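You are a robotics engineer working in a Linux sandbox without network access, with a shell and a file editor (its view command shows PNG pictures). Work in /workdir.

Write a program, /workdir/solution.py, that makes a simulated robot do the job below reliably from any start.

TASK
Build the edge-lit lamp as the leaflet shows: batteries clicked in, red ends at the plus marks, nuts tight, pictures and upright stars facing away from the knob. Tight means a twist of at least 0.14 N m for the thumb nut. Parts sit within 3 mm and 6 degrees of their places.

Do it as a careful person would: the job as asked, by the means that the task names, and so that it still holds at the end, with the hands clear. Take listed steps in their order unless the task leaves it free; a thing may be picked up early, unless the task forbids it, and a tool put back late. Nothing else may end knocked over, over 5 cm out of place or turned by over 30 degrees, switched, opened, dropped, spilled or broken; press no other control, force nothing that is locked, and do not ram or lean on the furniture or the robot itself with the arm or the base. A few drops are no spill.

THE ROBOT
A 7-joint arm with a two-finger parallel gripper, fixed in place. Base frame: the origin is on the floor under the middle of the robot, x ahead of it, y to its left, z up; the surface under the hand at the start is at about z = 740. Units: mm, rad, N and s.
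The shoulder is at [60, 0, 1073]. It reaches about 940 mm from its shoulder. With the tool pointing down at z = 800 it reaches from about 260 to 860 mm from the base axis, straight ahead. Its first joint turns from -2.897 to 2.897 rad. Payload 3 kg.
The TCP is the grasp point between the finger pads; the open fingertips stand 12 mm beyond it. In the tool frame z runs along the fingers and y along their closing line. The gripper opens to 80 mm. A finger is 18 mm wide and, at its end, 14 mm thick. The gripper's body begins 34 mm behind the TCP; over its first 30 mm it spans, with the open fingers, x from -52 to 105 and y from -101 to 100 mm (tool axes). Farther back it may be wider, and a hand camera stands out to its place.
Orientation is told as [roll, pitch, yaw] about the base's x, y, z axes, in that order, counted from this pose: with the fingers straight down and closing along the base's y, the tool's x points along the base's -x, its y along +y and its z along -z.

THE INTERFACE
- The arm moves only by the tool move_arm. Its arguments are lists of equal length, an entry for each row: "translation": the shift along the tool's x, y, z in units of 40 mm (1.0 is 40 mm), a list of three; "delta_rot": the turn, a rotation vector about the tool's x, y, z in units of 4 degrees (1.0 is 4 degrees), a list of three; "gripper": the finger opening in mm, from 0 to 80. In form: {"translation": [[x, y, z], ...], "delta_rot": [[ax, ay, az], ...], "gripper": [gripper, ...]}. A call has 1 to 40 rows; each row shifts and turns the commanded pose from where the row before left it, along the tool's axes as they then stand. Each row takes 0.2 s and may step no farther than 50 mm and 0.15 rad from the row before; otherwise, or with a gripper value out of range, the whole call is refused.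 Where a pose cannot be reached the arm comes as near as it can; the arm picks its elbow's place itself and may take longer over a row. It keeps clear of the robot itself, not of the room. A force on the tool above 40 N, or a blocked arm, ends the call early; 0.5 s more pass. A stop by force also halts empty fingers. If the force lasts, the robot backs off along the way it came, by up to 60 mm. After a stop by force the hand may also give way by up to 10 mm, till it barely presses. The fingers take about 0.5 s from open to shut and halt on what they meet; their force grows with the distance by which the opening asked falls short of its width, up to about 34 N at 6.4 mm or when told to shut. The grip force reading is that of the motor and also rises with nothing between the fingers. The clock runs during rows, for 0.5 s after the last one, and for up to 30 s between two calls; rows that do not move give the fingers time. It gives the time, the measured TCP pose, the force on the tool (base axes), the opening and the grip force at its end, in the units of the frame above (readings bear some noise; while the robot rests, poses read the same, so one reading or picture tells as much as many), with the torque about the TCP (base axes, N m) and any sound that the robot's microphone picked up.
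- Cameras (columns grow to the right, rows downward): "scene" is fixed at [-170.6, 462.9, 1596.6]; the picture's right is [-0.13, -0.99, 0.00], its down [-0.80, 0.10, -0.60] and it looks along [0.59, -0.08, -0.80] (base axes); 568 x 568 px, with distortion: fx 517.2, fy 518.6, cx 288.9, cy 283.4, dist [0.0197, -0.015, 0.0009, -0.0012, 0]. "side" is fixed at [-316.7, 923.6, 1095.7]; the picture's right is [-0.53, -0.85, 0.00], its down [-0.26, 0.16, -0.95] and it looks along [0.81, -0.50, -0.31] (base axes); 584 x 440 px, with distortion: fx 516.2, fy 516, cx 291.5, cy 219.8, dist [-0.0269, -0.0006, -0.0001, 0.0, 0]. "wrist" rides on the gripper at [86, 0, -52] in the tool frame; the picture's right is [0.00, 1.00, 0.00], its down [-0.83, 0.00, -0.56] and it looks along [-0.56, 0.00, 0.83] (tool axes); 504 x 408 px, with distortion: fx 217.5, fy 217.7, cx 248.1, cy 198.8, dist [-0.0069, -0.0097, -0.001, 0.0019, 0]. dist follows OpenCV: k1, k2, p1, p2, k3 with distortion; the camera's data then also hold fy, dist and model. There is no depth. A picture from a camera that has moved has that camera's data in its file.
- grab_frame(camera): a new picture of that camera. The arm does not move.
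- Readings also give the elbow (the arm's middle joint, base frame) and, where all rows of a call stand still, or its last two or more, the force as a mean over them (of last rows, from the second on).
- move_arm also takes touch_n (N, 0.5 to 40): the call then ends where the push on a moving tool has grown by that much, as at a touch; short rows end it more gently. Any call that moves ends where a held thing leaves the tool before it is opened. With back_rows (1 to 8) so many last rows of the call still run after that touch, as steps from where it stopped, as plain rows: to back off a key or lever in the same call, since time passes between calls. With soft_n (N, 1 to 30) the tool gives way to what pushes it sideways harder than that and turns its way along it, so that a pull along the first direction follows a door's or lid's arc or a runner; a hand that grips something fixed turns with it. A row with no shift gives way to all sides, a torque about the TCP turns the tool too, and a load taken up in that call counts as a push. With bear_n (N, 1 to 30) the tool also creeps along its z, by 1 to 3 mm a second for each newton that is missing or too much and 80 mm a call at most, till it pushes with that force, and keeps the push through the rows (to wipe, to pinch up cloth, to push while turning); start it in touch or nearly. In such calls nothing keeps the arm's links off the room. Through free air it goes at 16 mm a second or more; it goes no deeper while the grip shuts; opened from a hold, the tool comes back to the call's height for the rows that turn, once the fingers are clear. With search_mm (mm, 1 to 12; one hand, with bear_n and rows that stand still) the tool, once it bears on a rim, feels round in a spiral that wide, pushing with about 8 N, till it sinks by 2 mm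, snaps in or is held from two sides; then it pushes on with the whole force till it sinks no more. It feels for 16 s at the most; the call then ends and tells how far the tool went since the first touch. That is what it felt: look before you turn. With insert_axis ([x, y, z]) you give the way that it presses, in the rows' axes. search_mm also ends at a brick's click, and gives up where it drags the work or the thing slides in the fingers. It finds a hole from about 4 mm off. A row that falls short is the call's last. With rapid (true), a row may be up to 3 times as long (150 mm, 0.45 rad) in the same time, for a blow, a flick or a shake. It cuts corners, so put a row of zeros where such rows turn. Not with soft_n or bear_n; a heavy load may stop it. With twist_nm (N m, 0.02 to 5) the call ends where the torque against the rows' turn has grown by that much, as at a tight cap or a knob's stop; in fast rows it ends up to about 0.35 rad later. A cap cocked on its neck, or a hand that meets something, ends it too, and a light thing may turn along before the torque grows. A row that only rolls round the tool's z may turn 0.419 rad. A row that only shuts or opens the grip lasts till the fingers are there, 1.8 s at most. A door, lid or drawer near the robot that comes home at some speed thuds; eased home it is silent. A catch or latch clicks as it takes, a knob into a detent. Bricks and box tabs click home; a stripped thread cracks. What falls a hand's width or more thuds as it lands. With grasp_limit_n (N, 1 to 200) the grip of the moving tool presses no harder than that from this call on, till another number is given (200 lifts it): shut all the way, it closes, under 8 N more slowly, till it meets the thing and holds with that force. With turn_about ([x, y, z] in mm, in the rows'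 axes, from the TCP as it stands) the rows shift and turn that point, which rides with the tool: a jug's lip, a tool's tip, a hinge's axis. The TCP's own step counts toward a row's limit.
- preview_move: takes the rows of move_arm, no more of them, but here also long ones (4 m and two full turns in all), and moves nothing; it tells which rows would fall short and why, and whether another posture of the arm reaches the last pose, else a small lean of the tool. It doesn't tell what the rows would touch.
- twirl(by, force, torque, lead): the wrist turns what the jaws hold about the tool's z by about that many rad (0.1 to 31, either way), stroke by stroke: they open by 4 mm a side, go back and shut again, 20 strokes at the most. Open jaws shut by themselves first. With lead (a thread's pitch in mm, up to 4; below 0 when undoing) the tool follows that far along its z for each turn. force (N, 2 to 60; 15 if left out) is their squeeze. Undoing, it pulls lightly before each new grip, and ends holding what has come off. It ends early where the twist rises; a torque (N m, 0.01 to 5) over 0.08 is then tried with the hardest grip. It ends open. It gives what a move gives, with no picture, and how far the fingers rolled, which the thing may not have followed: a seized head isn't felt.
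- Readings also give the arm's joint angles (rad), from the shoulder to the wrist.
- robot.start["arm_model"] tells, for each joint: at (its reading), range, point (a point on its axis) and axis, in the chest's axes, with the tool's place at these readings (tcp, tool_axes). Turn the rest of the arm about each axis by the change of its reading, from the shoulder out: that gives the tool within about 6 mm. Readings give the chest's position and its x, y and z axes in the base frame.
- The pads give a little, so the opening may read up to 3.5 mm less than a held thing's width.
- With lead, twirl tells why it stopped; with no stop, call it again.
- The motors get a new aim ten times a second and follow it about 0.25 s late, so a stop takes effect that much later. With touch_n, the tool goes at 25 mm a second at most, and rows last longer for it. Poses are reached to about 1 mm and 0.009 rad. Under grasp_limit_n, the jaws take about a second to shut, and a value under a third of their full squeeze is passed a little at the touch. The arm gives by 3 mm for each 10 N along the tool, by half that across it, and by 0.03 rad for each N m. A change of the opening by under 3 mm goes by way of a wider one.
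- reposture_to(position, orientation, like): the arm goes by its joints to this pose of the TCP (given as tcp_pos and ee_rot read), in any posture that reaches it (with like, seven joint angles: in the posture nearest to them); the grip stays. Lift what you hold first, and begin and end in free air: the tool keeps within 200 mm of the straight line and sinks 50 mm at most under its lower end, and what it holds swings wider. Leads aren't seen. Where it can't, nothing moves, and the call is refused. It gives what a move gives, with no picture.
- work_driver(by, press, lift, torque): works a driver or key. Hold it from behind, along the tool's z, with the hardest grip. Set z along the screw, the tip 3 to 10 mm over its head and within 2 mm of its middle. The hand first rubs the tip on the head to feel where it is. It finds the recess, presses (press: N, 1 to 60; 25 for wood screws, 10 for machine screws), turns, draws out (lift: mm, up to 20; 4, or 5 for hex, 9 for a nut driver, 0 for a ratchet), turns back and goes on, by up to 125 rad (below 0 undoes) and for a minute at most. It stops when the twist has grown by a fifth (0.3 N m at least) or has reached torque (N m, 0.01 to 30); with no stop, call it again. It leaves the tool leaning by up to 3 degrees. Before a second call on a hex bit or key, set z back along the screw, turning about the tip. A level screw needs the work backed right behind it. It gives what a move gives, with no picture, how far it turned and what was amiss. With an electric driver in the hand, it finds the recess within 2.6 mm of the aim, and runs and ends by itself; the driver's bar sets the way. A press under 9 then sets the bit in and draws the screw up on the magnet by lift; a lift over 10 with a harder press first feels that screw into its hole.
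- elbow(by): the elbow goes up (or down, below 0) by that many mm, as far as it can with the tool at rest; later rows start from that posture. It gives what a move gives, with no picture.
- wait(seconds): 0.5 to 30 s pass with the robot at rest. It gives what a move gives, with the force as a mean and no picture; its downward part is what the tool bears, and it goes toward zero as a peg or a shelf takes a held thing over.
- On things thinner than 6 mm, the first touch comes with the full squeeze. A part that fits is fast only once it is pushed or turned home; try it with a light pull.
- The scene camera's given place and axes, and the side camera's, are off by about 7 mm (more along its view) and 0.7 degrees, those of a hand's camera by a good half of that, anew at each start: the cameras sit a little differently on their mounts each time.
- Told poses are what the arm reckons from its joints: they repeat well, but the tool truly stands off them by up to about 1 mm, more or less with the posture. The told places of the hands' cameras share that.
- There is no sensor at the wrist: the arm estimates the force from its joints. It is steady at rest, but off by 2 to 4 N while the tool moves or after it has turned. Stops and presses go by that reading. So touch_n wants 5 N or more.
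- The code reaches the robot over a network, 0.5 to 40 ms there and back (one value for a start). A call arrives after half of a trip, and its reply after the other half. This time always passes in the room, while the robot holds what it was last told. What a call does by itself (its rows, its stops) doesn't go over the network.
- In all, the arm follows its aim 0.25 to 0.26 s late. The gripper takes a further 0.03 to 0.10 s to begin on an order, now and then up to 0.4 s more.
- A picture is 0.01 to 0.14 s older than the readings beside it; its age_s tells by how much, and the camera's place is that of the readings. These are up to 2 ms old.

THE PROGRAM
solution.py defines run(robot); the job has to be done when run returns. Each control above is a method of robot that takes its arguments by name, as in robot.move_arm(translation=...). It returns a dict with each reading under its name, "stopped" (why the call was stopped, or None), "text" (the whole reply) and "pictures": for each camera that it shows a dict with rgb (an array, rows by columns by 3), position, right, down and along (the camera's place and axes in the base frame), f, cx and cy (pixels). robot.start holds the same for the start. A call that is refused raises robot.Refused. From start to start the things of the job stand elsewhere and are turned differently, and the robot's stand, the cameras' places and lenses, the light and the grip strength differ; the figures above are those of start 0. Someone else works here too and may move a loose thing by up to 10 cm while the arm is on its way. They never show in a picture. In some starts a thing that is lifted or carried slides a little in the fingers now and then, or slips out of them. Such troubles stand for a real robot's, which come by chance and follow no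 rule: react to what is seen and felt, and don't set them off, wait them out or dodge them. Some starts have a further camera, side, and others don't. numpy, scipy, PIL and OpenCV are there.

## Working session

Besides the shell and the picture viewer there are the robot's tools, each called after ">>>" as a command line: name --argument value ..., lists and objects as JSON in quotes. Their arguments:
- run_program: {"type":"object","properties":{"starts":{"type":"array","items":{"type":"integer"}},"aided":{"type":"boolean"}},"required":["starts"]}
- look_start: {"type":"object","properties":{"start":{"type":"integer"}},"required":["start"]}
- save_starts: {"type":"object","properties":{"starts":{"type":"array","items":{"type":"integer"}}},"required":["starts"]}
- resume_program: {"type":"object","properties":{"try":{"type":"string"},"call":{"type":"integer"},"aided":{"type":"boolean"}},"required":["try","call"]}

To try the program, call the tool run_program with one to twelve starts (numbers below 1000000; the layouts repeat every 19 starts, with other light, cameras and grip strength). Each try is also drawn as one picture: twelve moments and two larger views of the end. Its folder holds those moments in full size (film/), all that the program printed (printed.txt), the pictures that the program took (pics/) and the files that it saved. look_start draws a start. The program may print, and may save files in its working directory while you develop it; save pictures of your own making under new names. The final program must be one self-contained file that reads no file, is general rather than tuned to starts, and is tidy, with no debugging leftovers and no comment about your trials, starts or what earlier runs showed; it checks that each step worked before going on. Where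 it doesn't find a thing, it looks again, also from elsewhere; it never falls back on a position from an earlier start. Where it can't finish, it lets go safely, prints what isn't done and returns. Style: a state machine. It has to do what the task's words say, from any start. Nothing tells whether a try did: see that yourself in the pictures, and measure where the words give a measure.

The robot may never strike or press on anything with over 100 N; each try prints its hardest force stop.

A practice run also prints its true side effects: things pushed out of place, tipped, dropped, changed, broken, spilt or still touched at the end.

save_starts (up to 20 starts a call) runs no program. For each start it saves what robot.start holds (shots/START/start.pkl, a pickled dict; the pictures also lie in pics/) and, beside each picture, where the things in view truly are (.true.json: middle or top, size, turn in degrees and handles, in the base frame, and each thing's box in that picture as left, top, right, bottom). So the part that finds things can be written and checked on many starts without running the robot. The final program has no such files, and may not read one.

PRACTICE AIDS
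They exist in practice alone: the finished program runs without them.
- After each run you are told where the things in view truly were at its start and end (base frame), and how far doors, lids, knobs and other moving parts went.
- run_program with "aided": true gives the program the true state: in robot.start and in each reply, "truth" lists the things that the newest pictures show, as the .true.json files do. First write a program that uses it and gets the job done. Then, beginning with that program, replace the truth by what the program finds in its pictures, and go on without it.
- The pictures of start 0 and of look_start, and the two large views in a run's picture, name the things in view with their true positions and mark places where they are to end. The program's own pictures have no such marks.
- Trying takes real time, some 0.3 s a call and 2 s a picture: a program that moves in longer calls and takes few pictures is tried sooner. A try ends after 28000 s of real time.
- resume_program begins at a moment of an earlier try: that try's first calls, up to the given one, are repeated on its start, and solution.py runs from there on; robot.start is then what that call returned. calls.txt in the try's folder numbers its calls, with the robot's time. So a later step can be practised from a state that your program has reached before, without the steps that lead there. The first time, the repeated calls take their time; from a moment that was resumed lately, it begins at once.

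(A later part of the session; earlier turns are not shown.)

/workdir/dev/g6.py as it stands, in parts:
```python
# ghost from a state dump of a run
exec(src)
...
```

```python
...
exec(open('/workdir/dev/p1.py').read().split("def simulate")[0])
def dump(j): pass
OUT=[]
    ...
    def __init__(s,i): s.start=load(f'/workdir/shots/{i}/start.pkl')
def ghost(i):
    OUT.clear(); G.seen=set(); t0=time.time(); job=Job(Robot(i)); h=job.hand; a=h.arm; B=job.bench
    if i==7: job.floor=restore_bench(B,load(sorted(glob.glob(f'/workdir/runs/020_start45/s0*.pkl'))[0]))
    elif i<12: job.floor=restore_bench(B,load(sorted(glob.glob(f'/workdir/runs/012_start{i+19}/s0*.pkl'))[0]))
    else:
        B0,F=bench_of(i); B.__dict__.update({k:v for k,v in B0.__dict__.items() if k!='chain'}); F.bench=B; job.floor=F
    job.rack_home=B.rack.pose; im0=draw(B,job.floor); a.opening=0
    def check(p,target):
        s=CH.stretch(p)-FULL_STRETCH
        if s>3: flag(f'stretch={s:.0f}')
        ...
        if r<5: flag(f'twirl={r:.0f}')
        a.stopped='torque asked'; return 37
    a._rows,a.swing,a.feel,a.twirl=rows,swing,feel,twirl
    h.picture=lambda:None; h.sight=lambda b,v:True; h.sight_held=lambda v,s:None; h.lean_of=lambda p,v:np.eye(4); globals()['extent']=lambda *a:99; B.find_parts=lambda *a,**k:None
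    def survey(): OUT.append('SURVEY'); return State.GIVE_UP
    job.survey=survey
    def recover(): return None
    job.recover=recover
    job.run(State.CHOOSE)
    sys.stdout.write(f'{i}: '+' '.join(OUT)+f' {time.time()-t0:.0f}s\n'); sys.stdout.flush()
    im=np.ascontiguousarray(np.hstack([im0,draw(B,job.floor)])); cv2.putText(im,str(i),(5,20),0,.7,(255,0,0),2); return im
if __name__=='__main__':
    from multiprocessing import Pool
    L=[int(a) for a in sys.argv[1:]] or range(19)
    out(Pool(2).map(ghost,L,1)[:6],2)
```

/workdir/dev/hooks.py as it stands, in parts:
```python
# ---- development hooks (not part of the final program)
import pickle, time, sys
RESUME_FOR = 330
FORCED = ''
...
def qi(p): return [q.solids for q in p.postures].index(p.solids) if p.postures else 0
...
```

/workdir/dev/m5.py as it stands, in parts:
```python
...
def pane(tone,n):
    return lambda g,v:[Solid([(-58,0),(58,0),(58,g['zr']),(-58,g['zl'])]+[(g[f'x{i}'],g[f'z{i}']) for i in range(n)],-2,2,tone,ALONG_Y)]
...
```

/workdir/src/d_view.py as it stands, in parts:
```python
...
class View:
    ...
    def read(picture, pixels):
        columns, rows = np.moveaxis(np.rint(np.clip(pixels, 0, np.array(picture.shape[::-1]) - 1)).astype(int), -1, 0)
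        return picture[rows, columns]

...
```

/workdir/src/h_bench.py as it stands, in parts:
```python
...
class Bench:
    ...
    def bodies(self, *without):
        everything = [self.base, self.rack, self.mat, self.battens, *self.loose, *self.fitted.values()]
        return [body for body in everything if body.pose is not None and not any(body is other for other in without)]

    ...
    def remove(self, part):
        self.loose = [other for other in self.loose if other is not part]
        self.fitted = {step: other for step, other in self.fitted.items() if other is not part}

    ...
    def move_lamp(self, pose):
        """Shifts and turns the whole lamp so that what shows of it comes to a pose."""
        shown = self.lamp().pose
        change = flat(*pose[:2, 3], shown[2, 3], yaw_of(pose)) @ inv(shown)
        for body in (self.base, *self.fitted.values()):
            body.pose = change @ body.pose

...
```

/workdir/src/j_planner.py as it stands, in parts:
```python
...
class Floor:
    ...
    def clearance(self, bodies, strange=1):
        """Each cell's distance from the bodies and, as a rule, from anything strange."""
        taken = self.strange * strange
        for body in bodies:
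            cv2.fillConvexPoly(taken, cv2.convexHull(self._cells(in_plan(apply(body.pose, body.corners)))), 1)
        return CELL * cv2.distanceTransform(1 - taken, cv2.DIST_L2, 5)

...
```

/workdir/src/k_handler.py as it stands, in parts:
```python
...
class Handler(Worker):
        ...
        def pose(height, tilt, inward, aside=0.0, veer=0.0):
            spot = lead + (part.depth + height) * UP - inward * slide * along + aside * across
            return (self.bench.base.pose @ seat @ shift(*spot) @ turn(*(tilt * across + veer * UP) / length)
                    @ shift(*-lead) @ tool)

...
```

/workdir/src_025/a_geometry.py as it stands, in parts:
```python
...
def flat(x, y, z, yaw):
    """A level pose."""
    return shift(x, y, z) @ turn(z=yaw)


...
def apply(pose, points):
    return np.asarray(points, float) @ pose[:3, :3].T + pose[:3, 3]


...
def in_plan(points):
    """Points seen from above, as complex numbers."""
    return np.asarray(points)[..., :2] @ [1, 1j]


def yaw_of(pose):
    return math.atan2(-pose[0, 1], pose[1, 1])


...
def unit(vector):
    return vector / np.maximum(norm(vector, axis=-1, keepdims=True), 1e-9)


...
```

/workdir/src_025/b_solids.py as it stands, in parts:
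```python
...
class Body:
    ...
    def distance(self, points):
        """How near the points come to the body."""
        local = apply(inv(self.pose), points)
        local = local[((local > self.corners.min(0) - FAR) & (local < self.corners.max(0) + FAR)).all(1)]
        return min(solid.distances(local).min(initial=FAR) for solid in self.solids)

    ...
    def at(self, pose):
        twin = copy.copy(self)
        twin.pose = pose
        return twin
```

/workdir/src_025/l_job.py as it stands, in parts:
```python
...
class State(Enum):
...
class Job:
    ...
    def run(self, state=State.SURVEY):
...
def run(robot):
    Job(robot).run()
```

```bash
cd /workdir; python - <<'EOF'
s=open('dev/ghost.py').read()
s=s.replace("def ghost(i):\n    OUT.clear();","def ghost(k):\n    i=k%19; R=np.random.default_rng(k); OUT.clear();")
s=s.replace("    job.run(State.CHOOSE)\n","""    if k>=19:
        jig=lambda p,d,r: p@flat(*R.normal(0,d,2),0,R.normal(0,r))
        for p in B.loose:
            if p.look: p.pose=jig(p.pose,.8,.01)
        B.move_lamp(jig(B.base.pose,.5,.003))
        pd,sb,pu,pick=h.put_down,h.slide_base,h.push,job.pick
        def put_down(goal):
            pd(goal); p=B.loose[-1]; p.pose=jig(p.pose,1,.03)
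        def slide_base(plan,way):
            sb(plan,way); B.move_lamp(jig(B.base.pose,3,.025))
        def push(body,grips,d):
            p=pu(body,grips,d); return jig(p,abs(d)/40,abs(d)/2500)
        events={int(R.integers(0,6)):'move'} if R.random()<.7 else {}
        for _ in range(R.integers(0,3)): events.setdefault(int(R.integers(0,16)),'drop')
        count=[0]
        def picking():
            part=job.plan.part
            if not part.look or part.name=='deck': return pick()
            count[0]+=1; ev=events.get(count[0]-1)
            if not ev: return pick()
            plan=job.floor.clearance(B.bodies(part)); here=part.pose[:3,3]
            for _ in range(400):
                kind=B.kinds[part.name]; yaw=yaw_of(part.pose)
                if ev=='move': spot=here[:2]+R.uniform(30,100)*unit(R.normal(size=2))
                else:
                    if kind.postures: kind=kind.postures[R.choice([0,2,2,2,3] if 'bar' in part.name else [0,1,2])]
                    spot=here[:2]+R.normal(0,20,2)+(B.base.pose[:2,3]-here[:2])*max(0,R.uniform(-1,1)); yaw+=R.normal(0,.3)
                new=kind.at(flat(*spot,B.table+kind.rest,yaw))
                if job.floor.read(plan,in_plan(apply(new.pose,new.points))).min()>(12 if ev=='move' else 4) and 380<CH.distance(new.pose[:3,3])<820:
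                    B.remove(part); B.loose.append(new); OUT.append(f'<{ev} {part.name} {qi(new)}>'); job.setbacks+=1; return State.CHOOSE
            return pick()
        h.put_down,h.slide_base,h.push,job.pick=put_down,slide_base,push,picking
        job.recover=lambda:(State.CHOOSE if not h.held else None)
    job.run(State.CHOOSE)
    if k>=19:
        bad='built' not in OUT[-1]; O=[o for o in OUT if 'battery: finger=-1' not in o and not o.startswith('pink pane(')]
        O=[o for o,b in zip(O,['']+O) if o!=b]
        OUT[:]=O if bad else ['ok',f"parks{sum(o.startswith('park') for o in OUT)}"]+[o for o in O if o[0] in '[!']
        if bad: pickle.dump(dict(table=B.table,fixed=[b.pose for b in (B.base,B.rack,B.mat,B.battens)],loose=[(p.name,p.pose) for p in B.loose],quarters=[qi(p) for p in B.loose],fitted={i:(p.name,p.pose) for i,p in B.fitted.items()},floor=(job.floor.corner,job.floor.strange)),open(f'/tmp/g{k}.pkl','wb'))
""")
s=s.replace("sys.stdout.write(f'{i}: '","sys.stdout.write(f'{k}/{i}: '").replace("cv2.putText(im,str(i)","cv2.putText(im,str(k)")
s=s.replace("L=[int(a) for a in sys.argv[1:]] or range(19)","L=[x for a in sys.argv[1:] for x in (range(*map(int,a.split(':'))) if ':' in a else [int(a)])] or range(19)")
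s=s.replace("def dump(j): pass","import pickle\ndef dump(j): pass")
open('dev/ghost.py','w').write(s)
EOF
time python dev/ghost.py 7 19:57 2>&1 | cut -c1-330
```

```text
Still running in the background as job /tmp/bash_jobs.1000/f7c601bf3c3a (pid 11451).
```

```bash
cat /tmp/bash_jobs.1000/f7c601bf3c3a/stdout; top -bn1 | head -12
```

```text
top - 17:30:33 up 12:57,  0 users,  load average: 2.04, 1.97, 1.37
Tasks: 86 total, 3 running, 83 sleep, 0 d-sleep, 0 stopped, 0 zombie
%Cpu(s): 95.6 us,  2.2 sy,  0.0 ni,  0.0 id,  0.0 wa,  0.0 hi,  0.0 si,  2.2 st 
MiB Mem :   3984.7 total,   3194.0 free,    770.3 used,    267.5 buff/cache     
MiB Swap:      0.0 total,      0.0 free,      0.0 used.   3214.4 avail Mem 

  PID USER      PR  NI    VIRT    RES    SHR S  %CPU  %MEM     TIME+ COMMAND
11458 agent     20   0  662084 245760  26172 R 101.4   6.0  14:36.32 python3.13
11459 agent     20   0  633620 217420  26248 R 101.4   5.3  14:36.79 python3.13
    1 root      10 -10   68008  15048  10072 S   0.0   0.4   2:35.22 process_a+
    2 root      20   0       0      0      0 S   0.0   0.0   0:00.01 kthreadd
    3 root      20   0       0      0      0 S   0.0   0.0   0:00.00 pool_work+
```

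```bash
cat /tmp/bash_jobs.1000/f7c601bf3c3a/stdout; ls -la /tmp/g*.pkl; top -bn1 | sed -n 7,10p; which py-spy
```

```text
-rw-r--r-- 1 agent agent 82487 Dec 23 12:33 /tmp/g17.pkl
-rw-r--r-- 1 agent agent 82549 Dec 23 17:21 /tmp/g26.pkl
-rw-r--r-- 1 agent agent 82505 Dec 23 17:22 /tmp/g33.pkl
-rw-r--r-- 1 agent agent 82549 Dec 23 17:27 /tmp/g44.pkl
-rw-r--r-- 1 agent agent 82549 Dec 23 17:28 /tmp/g45.pkl
-rw-r--r-- 1 agent agent 82505 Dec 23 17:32 /tmp/g53.pkl
-rw-r--r-- 1 agent agent 82504 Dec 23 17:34 /tmp/g56.pkl
  PID USER      PR  NI    VIRT    RES    SHR S  %CPU  %MEM     TIME+ COMMAND
11458 agent     20   0  662084 245760  26172 R  99.1   6.0  18:06.03 python3.13
    1 root      10 -10   68008  15048  10072 S   0.0   0.4   2:36.04 process_a+
    2 root      20   0       0      0      0 S   0.0   0.0   0:00.01 kthreadd
which: no py-spy in (/usr/local/sbin:/usr/local/bin:/usr/sbin:/usr/bin:/sbin:/bin)
```

```bash
J=/tmp/bash_jobs.1000/f7c601bf3c3a; if [ ! -f $J/rc ]; then pkill -f dev/ghost.py; sleep 2; fi; cat $J/stdout
```

```text
/workdir/src/j_planner.py:134: RuntimeWarning: overflow encountered in multiply
  return CELL * cv2.distanceTransform(1 - taken, cv2.DIST_L2, 5)
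/workdir/src/j_planner.py:134: RuntimeWarning: overflow encountered in multiply
  return CELL * cv2.distanceTransform(1 - taken, cv2.DIST_L2, 5)
19/0: ok parks1 22s
7/7: park-nut(0.0) park-nut(0.0) park-nut(0.0) base[   56.    58. -1600.] park-pink bar(13.9) [FIT battery: finger=-1.6] park-battery(2.7) !THE BATTERY CAN'T BE REACHED 37s
20/1: ok parks3 28s
21/2: ok parks1 [TIGH nut: twirl=4] 24s
22/3: ok parks1 22s
23/4: ok parks0 20s
25/6: ok parks1 22s
24/5: ok parks6 [VERI nut: way=6] 32s
27/8: ok parks2 [PICK battery: finger=-5.3] 29s
28/9: ok parks1 19s
29/10: ok parks3 25s
30/11: ok parks1 29s
31/12: ok parks1 28s
32/13: ok parks5 43s
26/7: park-nut(0.0) base[   49.    66. -1600.] park-pink bar(8.6) park-battery(2.6) !THE BATTERY CAN'T BE REACHED Not done: battery, long panel, left panel, right panel, star panel, deck, nut, nut, nut, nut, blue pane, pink pane, green pane 231s
34/15: ok parks2 29s
35/16: ok parks2 24s
36/17: ok parks3 [FIT pink pane: palm=-0.0] 26s
33/14: park-nut(0.0) park-nut(0.1) park-nut(0.0) base[ -75.  -81. 1600.] park-battery(5.0) pulldeck <drop nut 1> !THE TOPPLED NUT CAN'T BE REACHED Not done: nut, blue pane, pink pane, green pane 156s
37/18: ok parks6 35s
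38/0: ok parks3 30s
39/1: ok parks3 33s
40/2: ok parks4 [PARK blue bar: stretch=8] 37s
41/3: ok parks2 22s
42/4: ok parks0 22s
43/5: ok parks4 29s
44/6: base[ -17.  -39. -100.] star panel(3.9) park-nut(0.8) <drop nut 2> park-nut(2.3) park-nut(0.0) Not done: nut, blue pane, pink pane, green pane 197s
46/8: ok parks3 [PICK battery: finger=-3.6] 28s
45/7: park-nut(0.0) base[27. 61.  0.] park-pink bar(10.6) <move pink bar 0> park-pink bar(3.0) park-battery(3.7) !THE BATTERY CAN'T BE REACHED Not done: battery, long panel, left panel, right panel, star panel, deck, nut, nut, nut, nut, blue pane, pink pane, green pane 225s
47/9: ok parks3 [FIT pink pane: palm=-0.0] 27s
48/10: ok parks4 24s
49/11: ok parks1 26s
50/12: ok parks1 22s
51/13: ok parks2 28s
53/15: park-nut(0.0) park-battery(0.0) park-nut(0.1) base[ -37. -102.    0.] <drop blue bar 0> pulldeck <drop nut 2> park-nut(5.8) park-nut(1.1) park-nut(0.0) park-nut(0.1) park-nut(0.0) park-nut(0.1) park-nut(0.0) Not done: nut, nut, nut, nut, blue pane, pink pane, green pane 166s
54/16: ok parks2 20s
55/17: ok parks3 [FIT pink pane: palm=-0.0] 24s
56/18: park-pink bar(0.0) park-nut(0.0) park-nut(0.1) park-battery(0.0) <drop blue bar 3> park-nut(0.1) base[ -37. -154. 1300.] !THE TOPPLED BLUE BAR CAN'T BE REACHED Not done: blue bar, green bar, battery, battery, battery, long panel, left panel, right panel, star panel, deck, nut, nut, nut, nut, blue pane, pink pane, green pa
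```

```bash
cd /workdir; ls; wc -l src/*; cat build.sh final.sh; cat /tmp/bash_jobs.1000/f7c601bf3c3a/stdout | tail -50
```

```text
build.sh
dev
final.sh
pics
runs
shots
solution.py
src
src_016
src_020
src_021
src_025
src_ctx4
start0
tr.py
   102 src/a_geometry.py
   103 src/b_solids.py
   103 src/c_parts.py
   203 src/d_view.py
   140 src/e_arm.py
   215 src/f_finder.py
   214 src/g_kinds.py
   158 src/h_bench.py
   144 src/i_worker.py
   227 src/j_planner.py
   312 src/k_handler.py
   418 src/l_job.py
  2339 total
#!/bin/bash
# build.sh FILES... -> solution.py
cd /workdir; cat "$@" > solution.py; python -c "import ast;ast.parse(open('solution.py').read())" && wc -l solution.py
#!/bin/bash
# final.sh -> solution.py without the development lines
cd /workdir; cat src/[a-z]_*.py | grep -v '^ *note(' > ${1:-solution.py}; python -c "import ast;ast.parse(open('${1:-solution.py}').read())" && wc -l ${1:-solution.py}
/workdir/src/j_planner.py:134: RuntimeWarning: overflow encountered in multiply
  return CELL * cv2.distanceTransform(1 - taken, cv2.DIST_L2, 5)
/workdir/src/j_planner.py:134: RuntimeWarning: overflow encountered in multiply
  return CELL * cv2.distanceTransform(1 - taken, cv2.DIST_L2, 5)
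19/0: ok parks1 22s
7/7: park-nut(0.0) park-nut(0.0) park-nut(0.0) base[   56.    58. -1600.] park-pink bar(13.9) [FIT battery: finger=-1.6] park-battery(2.7) !THE BATTERY CAN'T BE REACHED 37s
20/1: ok parks3 28s
21/2: ok parks1 [TIGH nut: twirl=4] 24s
22/3: ok parks1 22s
23/4: ok parks0 20s
25/6: ok parks1 22s
24/5: ok parks6 [VERI nut: way=6] 32s
27/8: ok parks2 [PICK battery: finger=-5.3] 29s
28/9: ok parks1 19s
29/10: ok parks3 25s
30/11: ok parks1 29s
31/12: ok parks1 28s
32/13: ok parks5 43s
26/7: park-nut(0.0) base[   49.    66. -1600.] park-pink bar(8.6) park-battery(2.6) !THE BATTERY CAN'T BE REACHED Not done: battery, long panel, left panel, right panel, star panel, deck, nut, nut, nut, nut, blue pane, pink pane, green pane 231s
34/15: ok parks2 29s
35/16: ok parks2 24s
36/17: ok parks3 [FIT pink pane: palm=-0.0] 26s
33/14: park-nut(0.0) park-nut(0.1) park-nut(0.0) base[ -75.  -81. 1600.] park-battery(5.0) pulldeck <drop nut 1> !THE TOPPLED NUT CAN'T BE REACHED Not done: nut, blue pane, pink pane, green pane 156s
37/18: ok parks6 35s
38/0: ok parks3 30s
39/1: ok parks3 33s
40/2: ok parks4 [PARK blue bar: stretch=8] 37s
41/3: ok parks2 22s
42/4: ok parks0 22s
43/5: ok parks4 29s
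44/6: base[ -17.  -39. -100.] star panel(3.9) park-nut(0.8) <drop nut 2> park-nut(2.3) park-nut(0.0) Not done: nut, blue pane, pink pane, green pane 197s
46/8: ok parks3 [PICK battery: finger=-3.6] 28s
45/7: park-nut(0.0) base[27. 61.  0.] park-pink bar(10.6) <move pink bar 0> park-pink bar(3.0) park-battery(3.7) !THE BATTERY CAN'T BE REACHED Not done: battery, long panel, left panel, right panel, star panel, deck, nut, nut, nut, nut, blue pane, pink pane, green pane 225s
47/9: ok parks3 [FIT pink pane: palm=-0.0] 27s
48/10: ok parks4 24s
49/11: ok parks1 26s
50/12: ok parks1 22s
51/13: ok parks2 28s
53/15: park-nut(0.0) park-battery(0.0) park-nut(0.1) base[ -37. -102.    0.] <drop blue bar 0> pulldeck <drop nut 2> park-nut(5.8) park-nut(1.1) park-nut(0.0) park-nut(0.1) park-nut(0.0) park-nut(0.1) park-nut(0.0) Not done: nut, nut, nut, nut, blue pane, pink pane, green pane 166s
54/16: ok parks2 20s
55/17: ok parks3 [FIT pink pane: palm=-0.0] 24s
56/18: park-pink bar(0.0) park-nut(0.0) park-nut(0.1) park-battery(0.0) <drop blue bar 3> park-nut(0.1) base[ -37. -154. 1300.] !THE TOPPLED BLUE BAR CAN'T BE REACHED Not done: blue bar, green bar, battery, battery, battery, long panel, left panel, right panel, star panel, deck, nut, nut, nut, nut, blue pane, pink pane, green pa
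```

```bash
cd /workdir; cat src/a_geometry.py src/b_solids.py src/c_parts.py
```

```text
"""Builds the edge-lit lamp in the leaflet's order, guided by the wrist camera and by touch.

Lengths are in mm and angles in rad. Poses are 4 x 4 matrices. In the lamp's own frame x runs
to the right as seen from the front, y towards the batteries, and z up from the base plate.
"""
import copy
import math
from collections import Counter
from enum import Enum, auto
from functools import lru_cache
from itertools import product

import cv2
import numpy as np
from scipy.sparse import coo_matrix, csgraph
from scipy.spatial import cKDTree

cv2.setNumThreads(1)

# ---------------------------------------------------------------------------- geometry

UP = np.array([0.0, 0.0, 1.0])
FINGERS_DOWN = np.diag([-1.0, 1.0, -1.0, 1.0])
inv = np.linalg.inv
norm = np.linalg.norm


def shift(x=0.0, y=0.0, z=0.0):
    pose = np.eye(4)
    pose[:3, 3] = x, y, z
    return pose


def turn(x=0.0, y=0.0, z=0.0):
    """The turn by a rotation vector."""
    pose = np.eye(4)
    pose[:3, :3] = cv2.Rodrigues(np.array([x, y, z], float))[0]
    return pose


def flat(x, y, z, yaw):
    """A level pose."""
    return shift(x, y, z) @ turn(z=yaw)


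def nudge(six):
    return shift(*six[:3]) @ turn(*six[3:])


def offset(a, b):
    """The shift and rotation vector that lead from pose a to pose b, in a's axes."""
    step = inv(a) @ b
    return np.r_[step[:3, 3], cv2.Rodrigues(step[:3, :3])[0].ravel()]


def apply(pose, points):
    return np.asarray(points, float) @ pose[:3, :3].T + pose[:3, 3]


def lattice(xs, ys, zs):
    return np.array(list(product(*map(np.atleast_1d, (xs, ys, zs)))), float).reshape(-1, 3)


def in_plan(points):
    """Points seen from above, as complex numbers."""
    return np.asarray(points)[..., :2] @ [1, 1j]


def yaw_of(pose):
    return math.atan2(-pose[0, 1], pose[1, 1])


def wrap(angle):
    return (angle + math.pi) % (2 * math.pi) - math.pi


def unit(vector):
    return vector / np.maximum(norm(vector, axis=-1, keepdims=True), 1e-9)


def raised(pose, height):
    return shift(z=height) @ pose


def hand_at(point, yaw, lean=0.0):
    """A tool pose with the camera looking towards yaw; a positive lean points the fingers that way too."""
    return flat(*point, yaw) @ turn(y=-lean) @ FINGERS_DOWN


def least_squares(misfit, sigma, start=None, rounds=4, spread=0.3):
    """Robust Gauss-Newton fit of parameters that are expected within sigma of zero."""
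    x = np.zeros(len(sigma)) if start is None else start.copy()
    steps = np.minimum(sigma, 1e-3)
    for _ in range(rounds):
        error = misfit(x)
        slope = np.stack([(misfit(x + step * axis) - error) / step
                          for step, axis in zip(steps, np.eye(len(x)))], 1)
        scale = max(spread, 1.5 * np.median(np.abs(error)))
        weight = 0.25 / (scale ** 2 + error ** 2) * scale ** 2 / (scale ** 2 + 0.1 * error ** 2)
        normal = slope.T @ (slope * weight[:, None]) + np.diag(sigma ** -2.0)
        x -= np.linalg.solve(normal, slope.T @ (weight * error) + x / sigma ** 2)
    return x, np.sqrt(np.diag(inv(normal)))


# ---------------------------------------------------------------------------- solid models

FAR = 40.0
# Colours relative to the table's, as red, green, blue.
TONES = {
    "pale": (1.0, 1.0, 1.0), "print": (0.45, 0.3, 0.22), "black": (0.15, 0.15, 0.15),
    "green": (0.15, 0.6, 0.33), "pink": (0.8, 0.3, 0.52), "blue": (0.17, 0.35, 0.72),
    "red": (0.8, 0.2, 0.17), "navy": (0.17, 0.2, 0.3), "wood": (0.55, 0.36, 0.23),
    "birch": (1.0, 0.97, 0.82), "brass": (0.65, 0.46, 0.08), "slot": (0.15, 0.1, 0.07),
    "grey": (0.3, 0.32, 0.35), "steel": (0.7, 0.7, 0.72), "unknown": (math.nan,) * 3,
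}


class Solid:
    """A convex prism: an outline in x and y, drawn along z and then placed."""

    def __init__(self, outline, low, high, tone, place=np.eye(4), spacing=2.5):
        outline = cv2.convexHull(np.array(outline, np.float32))[:, 0].astype(float)
        count = len(outline)
        sides = unit(np.roll(outline, -1, 0) - outline) @ [[0, -1, 0], [1, 0, 0]]
        bottom, top = (np.c_[outline, np.full(count, z)] for z in (low, high))
        self.shade, self.tone = tone, np.array(TONES[tone])
        self.corners = apply(place, np.vstack([bottom, top]))
        self.normals = np.vstack([sides, -UP, UP]) @ place[:3, :3].T
        self.levels = (self.corners @ self.normals.T).max(0)
        points, tangents, faces = [], [], []
        for i in range(count):
            j = (i + 1) % count
            for a, b, pair in ((i, j, (i, count)), (count + i, count + j, (i, count + 1)), (j, count + j, (i, j))):
                line = self.corners[b] - self.corners[a]
                n = max(1, round(norm(line) / spacing)) if norm(line) > 0.5 else 0
                points += [self.corners[a] + line * (k + 0.5) / n for k in range(n)]
                tangents += [unit(line)] * n
                faces += [self.normals[list(pair)]] * n
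        self.points, self.tangents, self.faces = np.array(points), np.array(tangents), np.array(faces)
        cap = apply(place, lattice(*(np.arange(a + 8, b - 6, 8) for a, b in zip(outline.min(0), outline.max(0))), high))
        self.cap = cap[self.distances(cap) < 0.01]

    def depths(self, eye, rays):
        """How far along each ray the solid is met; infinite for a miss."""
        towards = rays @ self.normals.T
        with np.errstate(divide="ignore", invalid="ignore"):
            reach = (self.levels - self.normals @ eye) / towards
        enter = np.where(towards < 0, reach, 0.0).max(1)
        leave = np.where(towards >= 0, reach, np.inf).min(1)
        return np.where(enter < leave, enter, np.inf)

    def placed(self, pose):
        twin = copy.copy(self)
        twin.corners, twin.points, twin.cap = (apply(pose, p) for p in (self.corners, self.points, self.cap))
        twin.normals, twin.tangents, twin.faces = (v @ pose[:3, :3].T for v in (self.normals, self.tangents, self.faces))
        twin.levels = self.levels + twin.normals @ pose[:3, 3]
        return twin

    def distances(self, points):
        """A lower bound of each point's distance from the solid."""
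        return (points @ self.normals.T - self.levels).max(1)


ALONG_X = np.array([[0, 0, 1, 0], [1, 0, 0, 0], [0, 1, 0, 0], [0, 0, 0, 1.0]])
ALONG_Y = np.array([[1, 0, 0, 0], [0, 0, -1, 0], [0, 1, 0, 0], [0, 0, 0, 1.0]])


def box(xs, ys, zs, tone, spacing=2.5):
    return Solid(list(product(xs, ys)), min(zs), max(zs), tone, spacing=spacing)


def disc(x, y, radius, zs, tone, place=np.eye(4), sides=24):
    angles = np.arange(sides) * 2 * math.pi / sides
    return Solid(np.c_[x + radius * np.cos(angles), y + radius * np.sin(angles)], *zs, tone, place)


def span(middle, half):
    return middle - half, middle + half


class Body:
    """A rigid thing made of solids, at a pose; the pose is None while it is not known."""

    # A part that can topple has several postures; each but the upright one names the next on the way to upright.
    postures, better = (), None

    def __init__(self, name, solids, pose=None):
        self.name, self.solids, self.pose = name, solids, pose
        self.corners = np.vstack([solid.corners for solid in solids])
        points = np.vstack([self.corners] + [part for solid in solids for part in (solid.points, solid.cap)])
        self.points = points[np.unique(np.floor(points / 3), axis=0, return_index=True)[1]]

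    def distance(self, points):
        """How near the points come to the body."""
        local = apply(inv(self.pose), points)
        local = local[((local > self.corners.min(0) - FAR) & (local < self.corners.max(0) + FAR)).all(1)]
        return min(solid.distances(local).min(initial=FAR) for solid in self.solids)

    def apart(self, others, distance):
        return all(norm((self.pose - other.pose)[:2, 3]) > distance for other in others)

    def at(self, pose):
        twin = copy.copy(self)
        twin.pose = pose
        return twin


# ---------------------------------------------------------------------------- the kit

PLATE_HEIGHT = 11.0
POST_HEIGHT = 33.8
DECK_THICKNESS = 5.0
DECK_TOP = POST_HEIGHT + DECK_THICKNESS
STUD_TOP = 47.0
GROOVE_FLOOR = 11.5
ROWS = {"blue": 16.0, "pink": -12.0, "green": -40.0}
CLIPS = (-57.0, 0.0, 57.0)
CLIP_ROW, CLIP_HEIGHT = 48.0, 10.8
STUDS = [(-103.0, 78.0), (103.0, 78.0), (103.0, -78.0), (-103.0, -78.0)]
KNOB = (0.0, 52.0)
PANE_TOPS = {
    "blue": [(-58, 138), (-40, 152), (0, 152), (35, 140), (58, 118)],
    "pink": [(-58, 62), (24, 118), (58, 85.3)],
    "green": [(-58, 80), (-25, 80), (20, 70.5), (58, 55)],
}
PANELS = {"left panel": (141, "print"), "right panel": (141, "print"),
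          "long panel": (191, "print"), "star panel": (191, "birch")}
BATTEN_HEIGHT = 20.0
MAT_THICKNESS = 5.0
RACK_FLOOR = 6.0
RACK_SLOTS = {"left panel": -132.0, "right panel": -88.0, "long panel": -44.0, "star panel": 0.0,
              "green pane": 44.0, "pink pane": 88.0, "blue pane": 132.0}
FINGERTIP = 12.0


def base_solids():
    solids = [box((-110, 110), (-85, 85), (-PLATE_HEIGHT, 0), "pale", 6)]
    for (x, y) in STUDS:
        for xs, ys in (((95.9, 110), (70.9, 85)), ((90, 95.9), (79.5, 85)), ((90, 95.9), (70.9, 74.5)),
                       ((90, 99.5), (65, 70.9)), ((104.5, 110), (65, 70.9))):
            solids.append(box(np.copysign(xs, x), np.copysign(ys, y), (0, POST_HEIGHT), "black"))
        solids.append(disc(x, y, 2.5, (POST_HEIGHT, STUD_TOP), "unknown", sides=8))
    for side, (tone, y) in product((-1, 1), ROWS.items()):
        solids.append(disc(side * 74, y, 6.1, (0, 0.1), tone))
        solids.append(box((side * 60.6, side * 63.6), span(y, 10.6), (0, 5.8), "black"))
        solids += [box((side * 42, side * 60.6), span(y + wall, 1.5), (0, 5.8), "black") for wall in (-9.1, 9.1)]
    for x, end in product(CLIPS, (-18, 18)):
        solids += [box(span(x + end, 3), span(CLIP_ROW + jaw, 1.5), (0, 11.2), "black") for jaw in (-8.9, 8.9)]
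        solids.append(box(span(x + end, 3), span(CLIP_ROW, 7.4), (0, 3), "unknown"))
    solids += [box(span(x, 2), span(CLIP_ROW, 6), (0, 15), "unknown") for x in (-85.5, -28.5, 28.5, 85.5)]
    return solids


def bar_solids(tone):
    walls = [Solid([(side * 2.4, GROOVE_FLOOR), (side * 7, GROOVE_FLOOR), (side * 7, 18), (side * 5.2, 17.9)],
                   -60, 60, tone, ALONG_X) for side in (-1, 1)]
    strip = box((-58, 58), (-2.3, 2.3), (GROOVE_FLOOR, GROOVE_FLOOR + 0.3), "pale")
    return [box((-60, 60), (-7, 7), (0, GROOVE_FLOOR), tone, 1.5), *walls, strip]


def battery_solids():
    return [disc(0, 0, 7, (-24, 12.2), "navy", ALONG_X), disc(0, 0, 7, (12.2, 24), "red", ALONG_X)]


def panel_solids(length, tone):
    return [box(span(0, length / 2), (-2, 2), (0, 33), tone, 1.3)]


def deck_solids():
    solids = [box((-114, 114), (-89, 89), (0, DECK_THICKNESS), "wood"),
              disc(*KNOB, 14, (DECK_THICKNESS, 26.3), "black")]
    face = (DECK_THICKNESS, DECK_THICKNESS + 0.05)
    solids += [box((-58.9, 58.9), span(y, 2.6), face, "slot") for y in ROWS.values()]
    return solids + [disc(x, y, 3.2, face, "unknown", sides=8) for x, y in STUDS]


def nut_solids():
    return [disc(0, 0, 10.6, (0, 11.5), "brass"), disc(0, 0, 8.7, (11.5, 14), "brass")]


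def pane_solids(tone):
    return [Solid([(-58, 0), (58, 0), *PANE_TOPS[tone]], -2, 2, tone, ALONG_Y, 1.3)]


def rack_solids():
    return [box((-45, 45), (-150, 22), (-RACK_FLOOR, 12), "grey"), box((-45, 45), (22, 150), (-RACK_FLOOR, 28), "grey")]


def mat_solids():
    return [box((-32, 32), (-43, 43), (0, MAT_THICKNESS), "grey")]


@lru_cache(maxsize=None)
def fingers(gap):
    """The two fingers at an opening, in the tool's axes."""
    outlines = (((0, FINGERTIP), (13.8, FINGERTIP), (15.3, -5), (0, -5)),
                ((8, -5), (15.3, -5), (25, -20), (26, -36), (9, -36)))
    return Body("fingers", [Solid([(side * (gap / 2 + y), z) for y, z in outline], -9.5, 9.5, "unknown", ALONG_X)
                            for outline in outlines for side in (-1, 1)])


PALM = Body("palm", [
    Solid([(-19, -35), (19, -35), (31, -70), (31, -105), (-31, -105), (-31, -70)], -102, 102, "unknown", ALONG_Y, 4),
    Solid([(96, -44), (114, -62), (92, -88), (30, -95), (30, -82), (74, -60)], -16, 16, "unknown", ALONG_Y, 4),
    box((-53, -25), (-22, 22), (-86, -47), "unknown", 4),
    disc(0, 0, 48, (-260, -105), "unknown", sides=12),
    box((-48, 80), (-48, 88), (-145, -105), "unknown", 8),
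])
```

```bash
cd /workdir; cat src/d_view.py src/e_arm.py
```

```text
# ---------------------------------------------------------------------------- pictures

# The wrist camera's nominal pose on the tool: columns are the picture's right, down and along.
MOUNT = shift(86.3, 0.0, -52.0) @ turn(y=-0.5972) @ turn(z=math.pi / 2)
CONTRAST = 1.3 * np.eye(3) - 1.0 / 3.0
# Middle hue and half its range in degrees, range of saturation, range of value.
SHADES = {
    "green": (140, 26, (0.18, 2), (0.2, 9)), "pink": (333, 19, (0.17, 2), (0.3, 9)),
    "blue": (218, 19, (0.25, 2), (0.35, 9)), "red": (0, 14, (0.38, 2), (0.42, 9)),
    "green dot": (146, 35, (0.11, 2), (0.4, 9)), "pink dot": (333, 25, (0.14, 2), (0.45, 9)),
    "blue dot": (218, 25, (0.16, 2), (0.5, 9)), "navy": (226, 35, (0.12, 0.62), (-1, 0.66)),
    "brass": (44, 13, (0.45, 2), (0.4, 9)), "wood": (22, 12, (0.3, 0.72), (0.33, 0.95)),
    "print": (22, 22, (0.2, 2), (-1, 0.85)), "black": (0, 360, (-1, 2), (-1, 0.42)),
    "grey": (0, 360, (-1, 0.27), (0.17, 0.62)), "pale": (0, 360, (-1, 0.17), (0.48, 9)),
    "table": (0, 360, (-1, 0.13), (0.64, 9)),
}


class View:
    """One picture with its camera, white-balanced on the table."""

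    def __init__(self, picture, tool=None, gap=80.0, mount=MOUNT):
        self.focal = np.array([picture["f"], picture["fy"]], float)
        self.centre = np.array([picture["cx"], picture["cy"]], float)
        self.dist = np.array(picture["dist"], float)
        self.pose = np.eye(4)
        self.pose[:3] = np.array([picture[key] for key in ("right", "down", "along", "position")], float).T
        left, _, right = np.linalg.svd(self.pose[:3, :3])
        self.pose[:3, :3] = left @ right
        self.tool = None
        rgb = np.asarray(picture["rgb"], np.float32)
        self.clear = np.zeros(rgb.shape[:2], bool)
        self.clear[2:-2, 2:-2] = True
        if tool is not None:
            self.tool = self.pose @ inv(MOUNT)
            self.tool[:3, 3] = tool
            self.pose = self.tool @ mount
            self.clear &= ~self._hand_mask(gap)
        self.rgb = rgb / self._white(rgb[self.clear][::15])
        self._likeness = {}

    def _hand_mask(self, gap):
        mask = np.zeros(self.clear.shape, np.uint8)
        palm = self.project(apply(self.tool, [(29, -15, -33), (29, 15, -33)]))
        mask[int(palm[:, 1].min()):] = 1
        for solid in fingers(round(gap)).solids:
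            outline = np.rint(self.project(apply(self.tool, solid.corners))).astype(np.int32)
            cv2.fillConvexPoly(mask, cv2.convexHull(outline), 1)
        return cv2.dilate(mask, np.ones((9, 9), np.uint8)) > 0

    @staticmethod
    def _white(pixels):
        pixels = pixels[np.ptp(pixels, axis=1) < 0.3 * pixels.max(1)]
        level = pixels.sum(1)
        low, high = np.percentile(level, [60, 90])
        return np.median(pixels[(level >= low) & (level <= high)], axis=0).astype(np.float32)

    def pixels(self, local):
        """Where points given in the camera's axes show."""
        x, y = np.moveaxis(np.clip(local[..., :2] / np.maximum(local[..., 2:], 1e-3), -1.8, 1.8), -1, 0)
        k1, k2, p1, p2, k3 = self.dist
        r = x * x + y * y
        gain = 1 + r * (k1 + r * (k2 + r * k3))
        bent = np.stack([x * gain + 2 * p1 * x * y + p2 * (r + 2 * x * x),
                         y * gain + 2 * p2 * x * y + p1 * (r + 2 * y * y)], -1)
        return bent * self.focal + self.centre

    def project(self, points):
        return self.pixels(apply(inv(self.pose), points))

    def rays(self, pixels):
        ideal = (pixels - self.centre) / self.focal
        for _ in range(3):
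            ideal = ideal + (pixels - self.pixels(np.c_[ideal, np.ones(len(ideal))])) / self.focal
        return unit(np.c_[ideal, np.ones(len(ideal))]) @ self.pose[:3, :3].T

    def ground(self, pixels, height):
        """Where the pixels' rays meet a level plane."""
        rays = self.rays(np.asarray(pixels, float).reshape(-1, 2))
        return self.pose[:3, 3] + rays * ((height - self.pose[2, 3]) / np.minimum(rays[:, 2:], -1e-3))

    @staticmethod
    def read(picture, pixels):
        columns, rows = np.moveaxis(np.rint(np.clip(pixels, 0, np.array(picture.shape[::-1]) - 1)).astype(int), -1, 0)
        return picture[rows, columns]

    def shows(self, pixels):
        return self.read(self.clear, pixels)

    def colours(self, pixels):
        grid = pixels.reshape(len(pixels), -1, 2).astype(np.float32)
        taken = cv2.remap(self.rgb, grid, None, cv2.INTER_CUBIC, borderMode=cv2.BORDER_REPLICATE)
        return taken.reshape(*pixels.shape[:-1], 3)

    def likeness(self, shade):
        """How much each pixel looks like a shade, from 0 to 1."""
        if shade not in self._likeness:
            hue, saturation, value = cv2.split(cv2.cvtColor(cv2.GaussianBlur(self.rgb, (0, 0), 0.6), cv2.COLOR_RGB2HSV))
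            middle, half, saturations, values = SHADES[shade]
            inside = [(half - np.abs((hue - middle + 180) % 360 - 180)) / 8,
                      (saturation - saturations[0]) / 0.1, (saturations[1] - saturation) / 0.1,
                      (value - values[0]) / 0.1, (values[1] - value) / 0.1]
            self._likeness[shade] = np.clip(np.min(inside, axis=0) + 0.5, 0, 1)
        return self._likeness[shade]

    def probe(self, shade, points, unseen=0.5):
        """The likeness at points of the room; a shade may begin with "not "."""
        pixels = self.project(points)
        found = self.read(self.likeness(shade.removeprefix("not ")), pixels)
        return np.where(self.shows(pixels), 1 - found if shade.startswith("not ") else found, unseen)

    def tones(self, pixels, bodies):
        """The colour that the models predict at each pixel, and the solid that gives it."""
        rays = self.rays(pixels)
        nearest = np.full(len(pixels), np.inf)
        tones = np.ones((len(pixels), 3))
        owners = np.zeros(len(pixels), np.int64)
        for body in bodies:
            to_camera = inv(self.pose) @ body.pose
            eye, local = inv(to_camera)[:3, 3], rays @ body.pose[:3, :3]
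            for solid in body.solids:
                corners = apply(to_camera, solid.corners)
                if corners[:, 2].min() > 5:
                    outline = self.pixels(corners)
                    near = np.flatnonzero(((pixels > outline.min(0) - 3) & (pixels < outline.max(0) + 3)).all(1))
                else:
                    near = np.arange(len(pixels) if corners[:, 2].max() > 0 else 0)
                if len(near):
                    depth = solid.depths(eye, local[near])
                    first = depth < nearest[near]
                    hit = near[first]
                    nearest[hit], tones[hit], owners[hit] = depth[first], solid.tone, id(solid)
        return tones, owners


class Edges:
    """The outline of a body as one view should show it, matched with the edges that it does show."""

    def __init__(self, view, body, others, reach, most=900):
        self.view = view
        self.points, self.normals, self.found = np.zeros((0, 3)), np.zeros((0, 2)), np.zeros((0, 2))
        self.expected = 0
        points, tangents, outward, owners = self._outline(view, body)
        where = view.project(apply(body.pose, points))
        along = view.project(apply(body.pose, points + 0.2 * tangents)) - where
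        normals = unit(along) @ [[0, 1.0], [-1.0, 0]]
        normals *= np.sign(((view.project(apply(body.pose, points + 0.2 * outward)) - where) * normals).sum(1))[:, None]
        keep = np.flatnonzero(view.shows(where) & (norm(along, axis=1) > 0.02))
        keep = keep[::len(keep) // (3 * most) + 1]
        if not len(keep):
            return
        points, where, normals, owners = points[keep], where[keep], normals[keep], owners[keep]
        probes = where + np.array([-0.1, -1.5, 0.3, 2.5])[:, None, None] * normals
        tones, met = view.tones(probes.reshape(-1, 2), [body, *others])
        tones = tones.reshape(4, -1, 3)
        contrast = (tones[0] - tones[2]) @ CONTRAST
        keep = ((met[:len(points)] == owners) & (norm(contrast, axis=1) > 0.1)
                & (norm(tones[1] - tones[0], axis=1) < 0.1) & (norm(tones[3] - tones[2], axis=1) < 0.3))
        self.expected = int(keep.sum())
        if self.expected:
            self._search(points[keep], where[keep], normals[keep], contrast[keep], reach)

    @staticmethod
    def _outline(view, body):
        eye = apply(inv(body.pose), view.pose[:3, 3])
        parts = []
        for solid in body.solids:
            facing = np.einsum("nkj,nj->nk", solid.faces, eye - solid.points) > 0
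            rim = (facing[:, 0] != facing[:, 1]) & np.isfinite(solid.tone[0])
            parts.append((solid.points[rim], solid.tangents[rim], solid.faces[rim].sum(1),
                          np.full(rim.sum(), id(solid))))
        return [np.concatenate(column) for column in zip(*parts)]

    def _search(self, points, where, normals, contrast, reach):
        steps = np.arange(-reach - 2, reach + 2.1, 0.5)
        across = normals @ [[0, 1.0], [-1.0, 0]]
        line = where[:, None] + steps[:, None] * normals[:, None]
        colours = sum(self.view.colours(line + side * across[:, None]) for side in (-0.8, 0.0, 0.8)) / 3
        weights = contrast @ CONTRAST / (contrast ** 2).sum(1)[:, None]
        fall, light_fall = (self._fall(np.einsum("nsc,nc->ns", values, weights))
                            for values in (colours, np.maximum(colours, 0) ** 2.2))
        steps = steps[2:-2]
        inner = fall[:, 2:-2]
        peak = (inner >= fall[:, 1:-3]) & (inner > fall[:, 3:-1]) & (inner > 0.2)
        score = peak * np.minimum(inner, 0.9) * (1 - 0.45 * (steps[2:-2] / reach) ** 2)
        best, rows = score.argmax(1) + 2, np.arange(len(points))
        # Lenses blur the light itself, so the edge is placed on linear values.
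        best += np.argmax([light_fall[rows, best + k] for k in (-1, 0, 1)], 0) - 1
        before, top, after = (light_fall[rows, best + k] for k in (-1, 0, 1))
        slide = steps[best] + np.clip(0.25 * (after - before) / np.maximum(2 * top - before - after, 1e-6), -0.4, 0.4)
        good = score.max(1) > 0
        self.points, self.normals = points[good], normals[good]
        self.found = (where + slide[:, None] * normals)[good]

    @staticmethod
    def _fall(profile):
        return profile[:, :-4] + profile[:, 1:-3] - profile[:, 3:-1] - profile[:, 4:]

    def misfit(self, to_camera):
        """Signed pixel distances of the model's edge points from the edges found."""
        return ((self.view.pixels(apply(to_camera, self.points)) - self.found) * self.normals).sum(1)


# ---------------------------------------------------------------------------- the arm

ROW_TIME = 0.2
FULL_STRETCH = 713.0


class Setback(Exception):
    """A step did not work and has to be tried anew."""


class Chain:
    """The arm's seven joints."""

    def __init__(self, start):
        model, chest = start["arm_model"], np.array(start["chest position"])
        self.rest, self.limits = np.array(model["at"]), np.array(model["range"])
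        self.points, self.axes = np.array(model["point"]) + chest, unit(np.array(model["axis"]))
        self.tool = shift(*(model["tcp"] + chest))
        self.tool[:3, :3] = np.array(model["tool_axes"]).T
        self.shoulder = self.points[1]
        wrist = apply(inv(self.tool), self.points[5])
        self.wrist_back, self.wrist_aside = -wrist[2], norm(wrist[:2])

    def forward(self, joints):
        """The tool's pose, and a point on each joint's axis with that axis."""
        pose, points, axes = np.eye(4), [], []
        for point, axis, angle in zip(self.points, self.axes, joints - self.rest):
            points.append(apply(pose, point))
            axes.append(pose[:3, :3] @ axis)
            step = turn(*axis * angle)
            step[:3, 3] = point - step[:3, :3] @ point
            pose = pose @ step
        return pose @ self.tool, np.array(points), np.array(axes)

    def stretch(self, pose):
        """The least distance of the wrist from the shoulder with the tool at this pose."""
        shoulder = apply(inv(pose), self.shoulder)
        return math.hypot(shoulder[2] + self.wrist_back, norm(shoulder[:2]) - self.wrist_aside)

    def bearing(self, point):
        return math.atan2(point[1] - self.shoulder[1], point[0] - self.shoulder[0])

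    def distance(self, points):
        return norm(np.asarray(points)[..., :2] - self.shoulder[:2], axis=-1)

    def around(self, bearing, distance, height):
        return np.array([*(self.shoulder[:2] + distance * np.array([math.cos(bearing), math.sin(bearing)])), height])

    def solve(self, pose, margin=0.04):
        """Joint angles for a pose with the elbow up and a margin to their limits, or None."""
        bearing, (low, high) = self.bearing(pose[:3, 3]), self.limits.T
        middle = (low[6] + high[6]) / 2
        joints = np.array([bearing, 0.6, 0, 1.6, 0, 0.9, middle + wrap(bearing - yaw_of(pose) - middle)])
        for count in range(60):
            now, points, axes = self.forward(joints)
            error = np.r_[(pose - now)[:3, 3] / 300, cv2.Rodrigues(pose[:3, :3] @ now[:3, :3].T)[0].ravel()]
            if count > 12 and norm(error) < 1e-3:
                return joints if (joints > low + margin).all() and (joints < high - margin).all() else None
            slope = np.vstack([np.cross(axes, now[:3, 3] - points).T / 300, axes.T])
            inverse = slope.T @ inv(slope @ slope.T + 1e-4 * np.eye(6))
            upright = -0.4 * joints * (np.arange(7) == 2) * (count < 12)
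            step = inverse @ (error - slope @ upright) + upright
            joints = joints + step * min(1.0, 0.4 / max(np.abs(step).max(), 1e-9))
        return None


class Arm:
    """Moves in terms of poses. The aim is the pose last asked for, the pose is the one measured."""

    def __init__(self, robot):
        self.robot, self.chain = robot, Chain(robot.start)
        self.opening = robot.start["finger_gap"]
        self._read(robot.start)

    def _read(self, reply, aim=None):
        roll, pitch, yaw = reply["ee_rot"]
        self.pose = shift(*reply["tcp_pos"]) @ turn(z=yaw) @ turn(y=pitch) @ turn(x=roll) @ FINGERS_DOWN
        self.gap, self.joints = reply["finger_gap"], np.array(reply["joint angles"])
        self.stopped, self.heard = reply["stopped"], str(reply.get("heard"))
        self.aim = self.pose if aim is None or self.stopped else aim
        return not self.stopped

    def _rows(self, poses, **options):
        for first in range(0, len(poses), 40):
            batch = poses[first:first + 40]
            rows = np.array([offset(a, b) for a, b in zip([self.aim, *batch], batch)])
            reply = self.robot.move_arm(translation=(rows[:, :3] / 40).tolist(),
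                                        delta_rot=(np.degrees(rows[:, 3:]) / 4).tolist(),
                                        gripper=[float(np.clip(self.opening, 0, 80))] * len(rows), **options)
            if not self._read(reply, batch[-1]):
                return False
        return True

    def move(self, *goals, speed=150.0, rest=0, **options):
        """Goes through the poses in straight lines; false if the move was stopped."""
        poses = []
        for start, goal in zip([self.aim, *goals], goals):
            way = offset(start, goal)
            count = max(1, math.ceil(norm(way[:3]) / (speed * ROW_TIME)), math.ceil(norm(way[3:]) / 0.12))
            poses += [start @ nudge(way * (i + 1) / count) for i in range(count)]
        return self._rows(poses + poses[-1:] * rest, **options)

    def feel(self, step, speed=9.0, touch_n=8.0):
        """Shifts the tool until it touches something; true if it went all the way."""
        start, way = self.aim, unit(step)
        if self.move(shift(*step) @ start, speed=speed, touch_n=touch_n):
            return True
        if norm(offset(start, self.pose)[3:]) < 0.02:
            self.aim = shift(*way * ((self.pose - start)[:3, 3] @ way)) @ start
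        return False

    def swing(self, goal, joints, splits=3):
        """Goes to a pose by the joints, in halves where the whole way is refused."""
        upright = goal @ FINGERS_DOWN
        angles = [math.atan2(upright[2, 1], upright[2, 2]), -math.asin(upright[2, 0]),
                  math.atan2(upright[1, 0], upright[0, 0])]
        try:
            reply = self.robot.reposture_to(position=goal[:3, 3].tolist(), orientation=angles, like=joints.tolist())
        except self.robot.Refused:
            if not splits:
                raise
            half = (self.joints + joints) / 2
            return self.swing(self.chain.forward(half)[0], half, splits - 1) and self.swing(goal, joints, splits - 1)
        return self._read(reply, goal)

    def grip(self, opening, force=200.0):
        self.opening = opening
        self._rows([self.aim] * 2, grasp_limit_n=force)

    def twirl(self, **options):
        """Turns what is between the jaws; gives how far the fingers rolled."""
        reply = self.robot.twirl(**options)
        self._read(reply)
        self.opening = self.gap
        return reply["fingers rolled"]

    def picture(self, camera):
        return self.robot.grab_frame(camera=camera)["pictures"][camera]
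```

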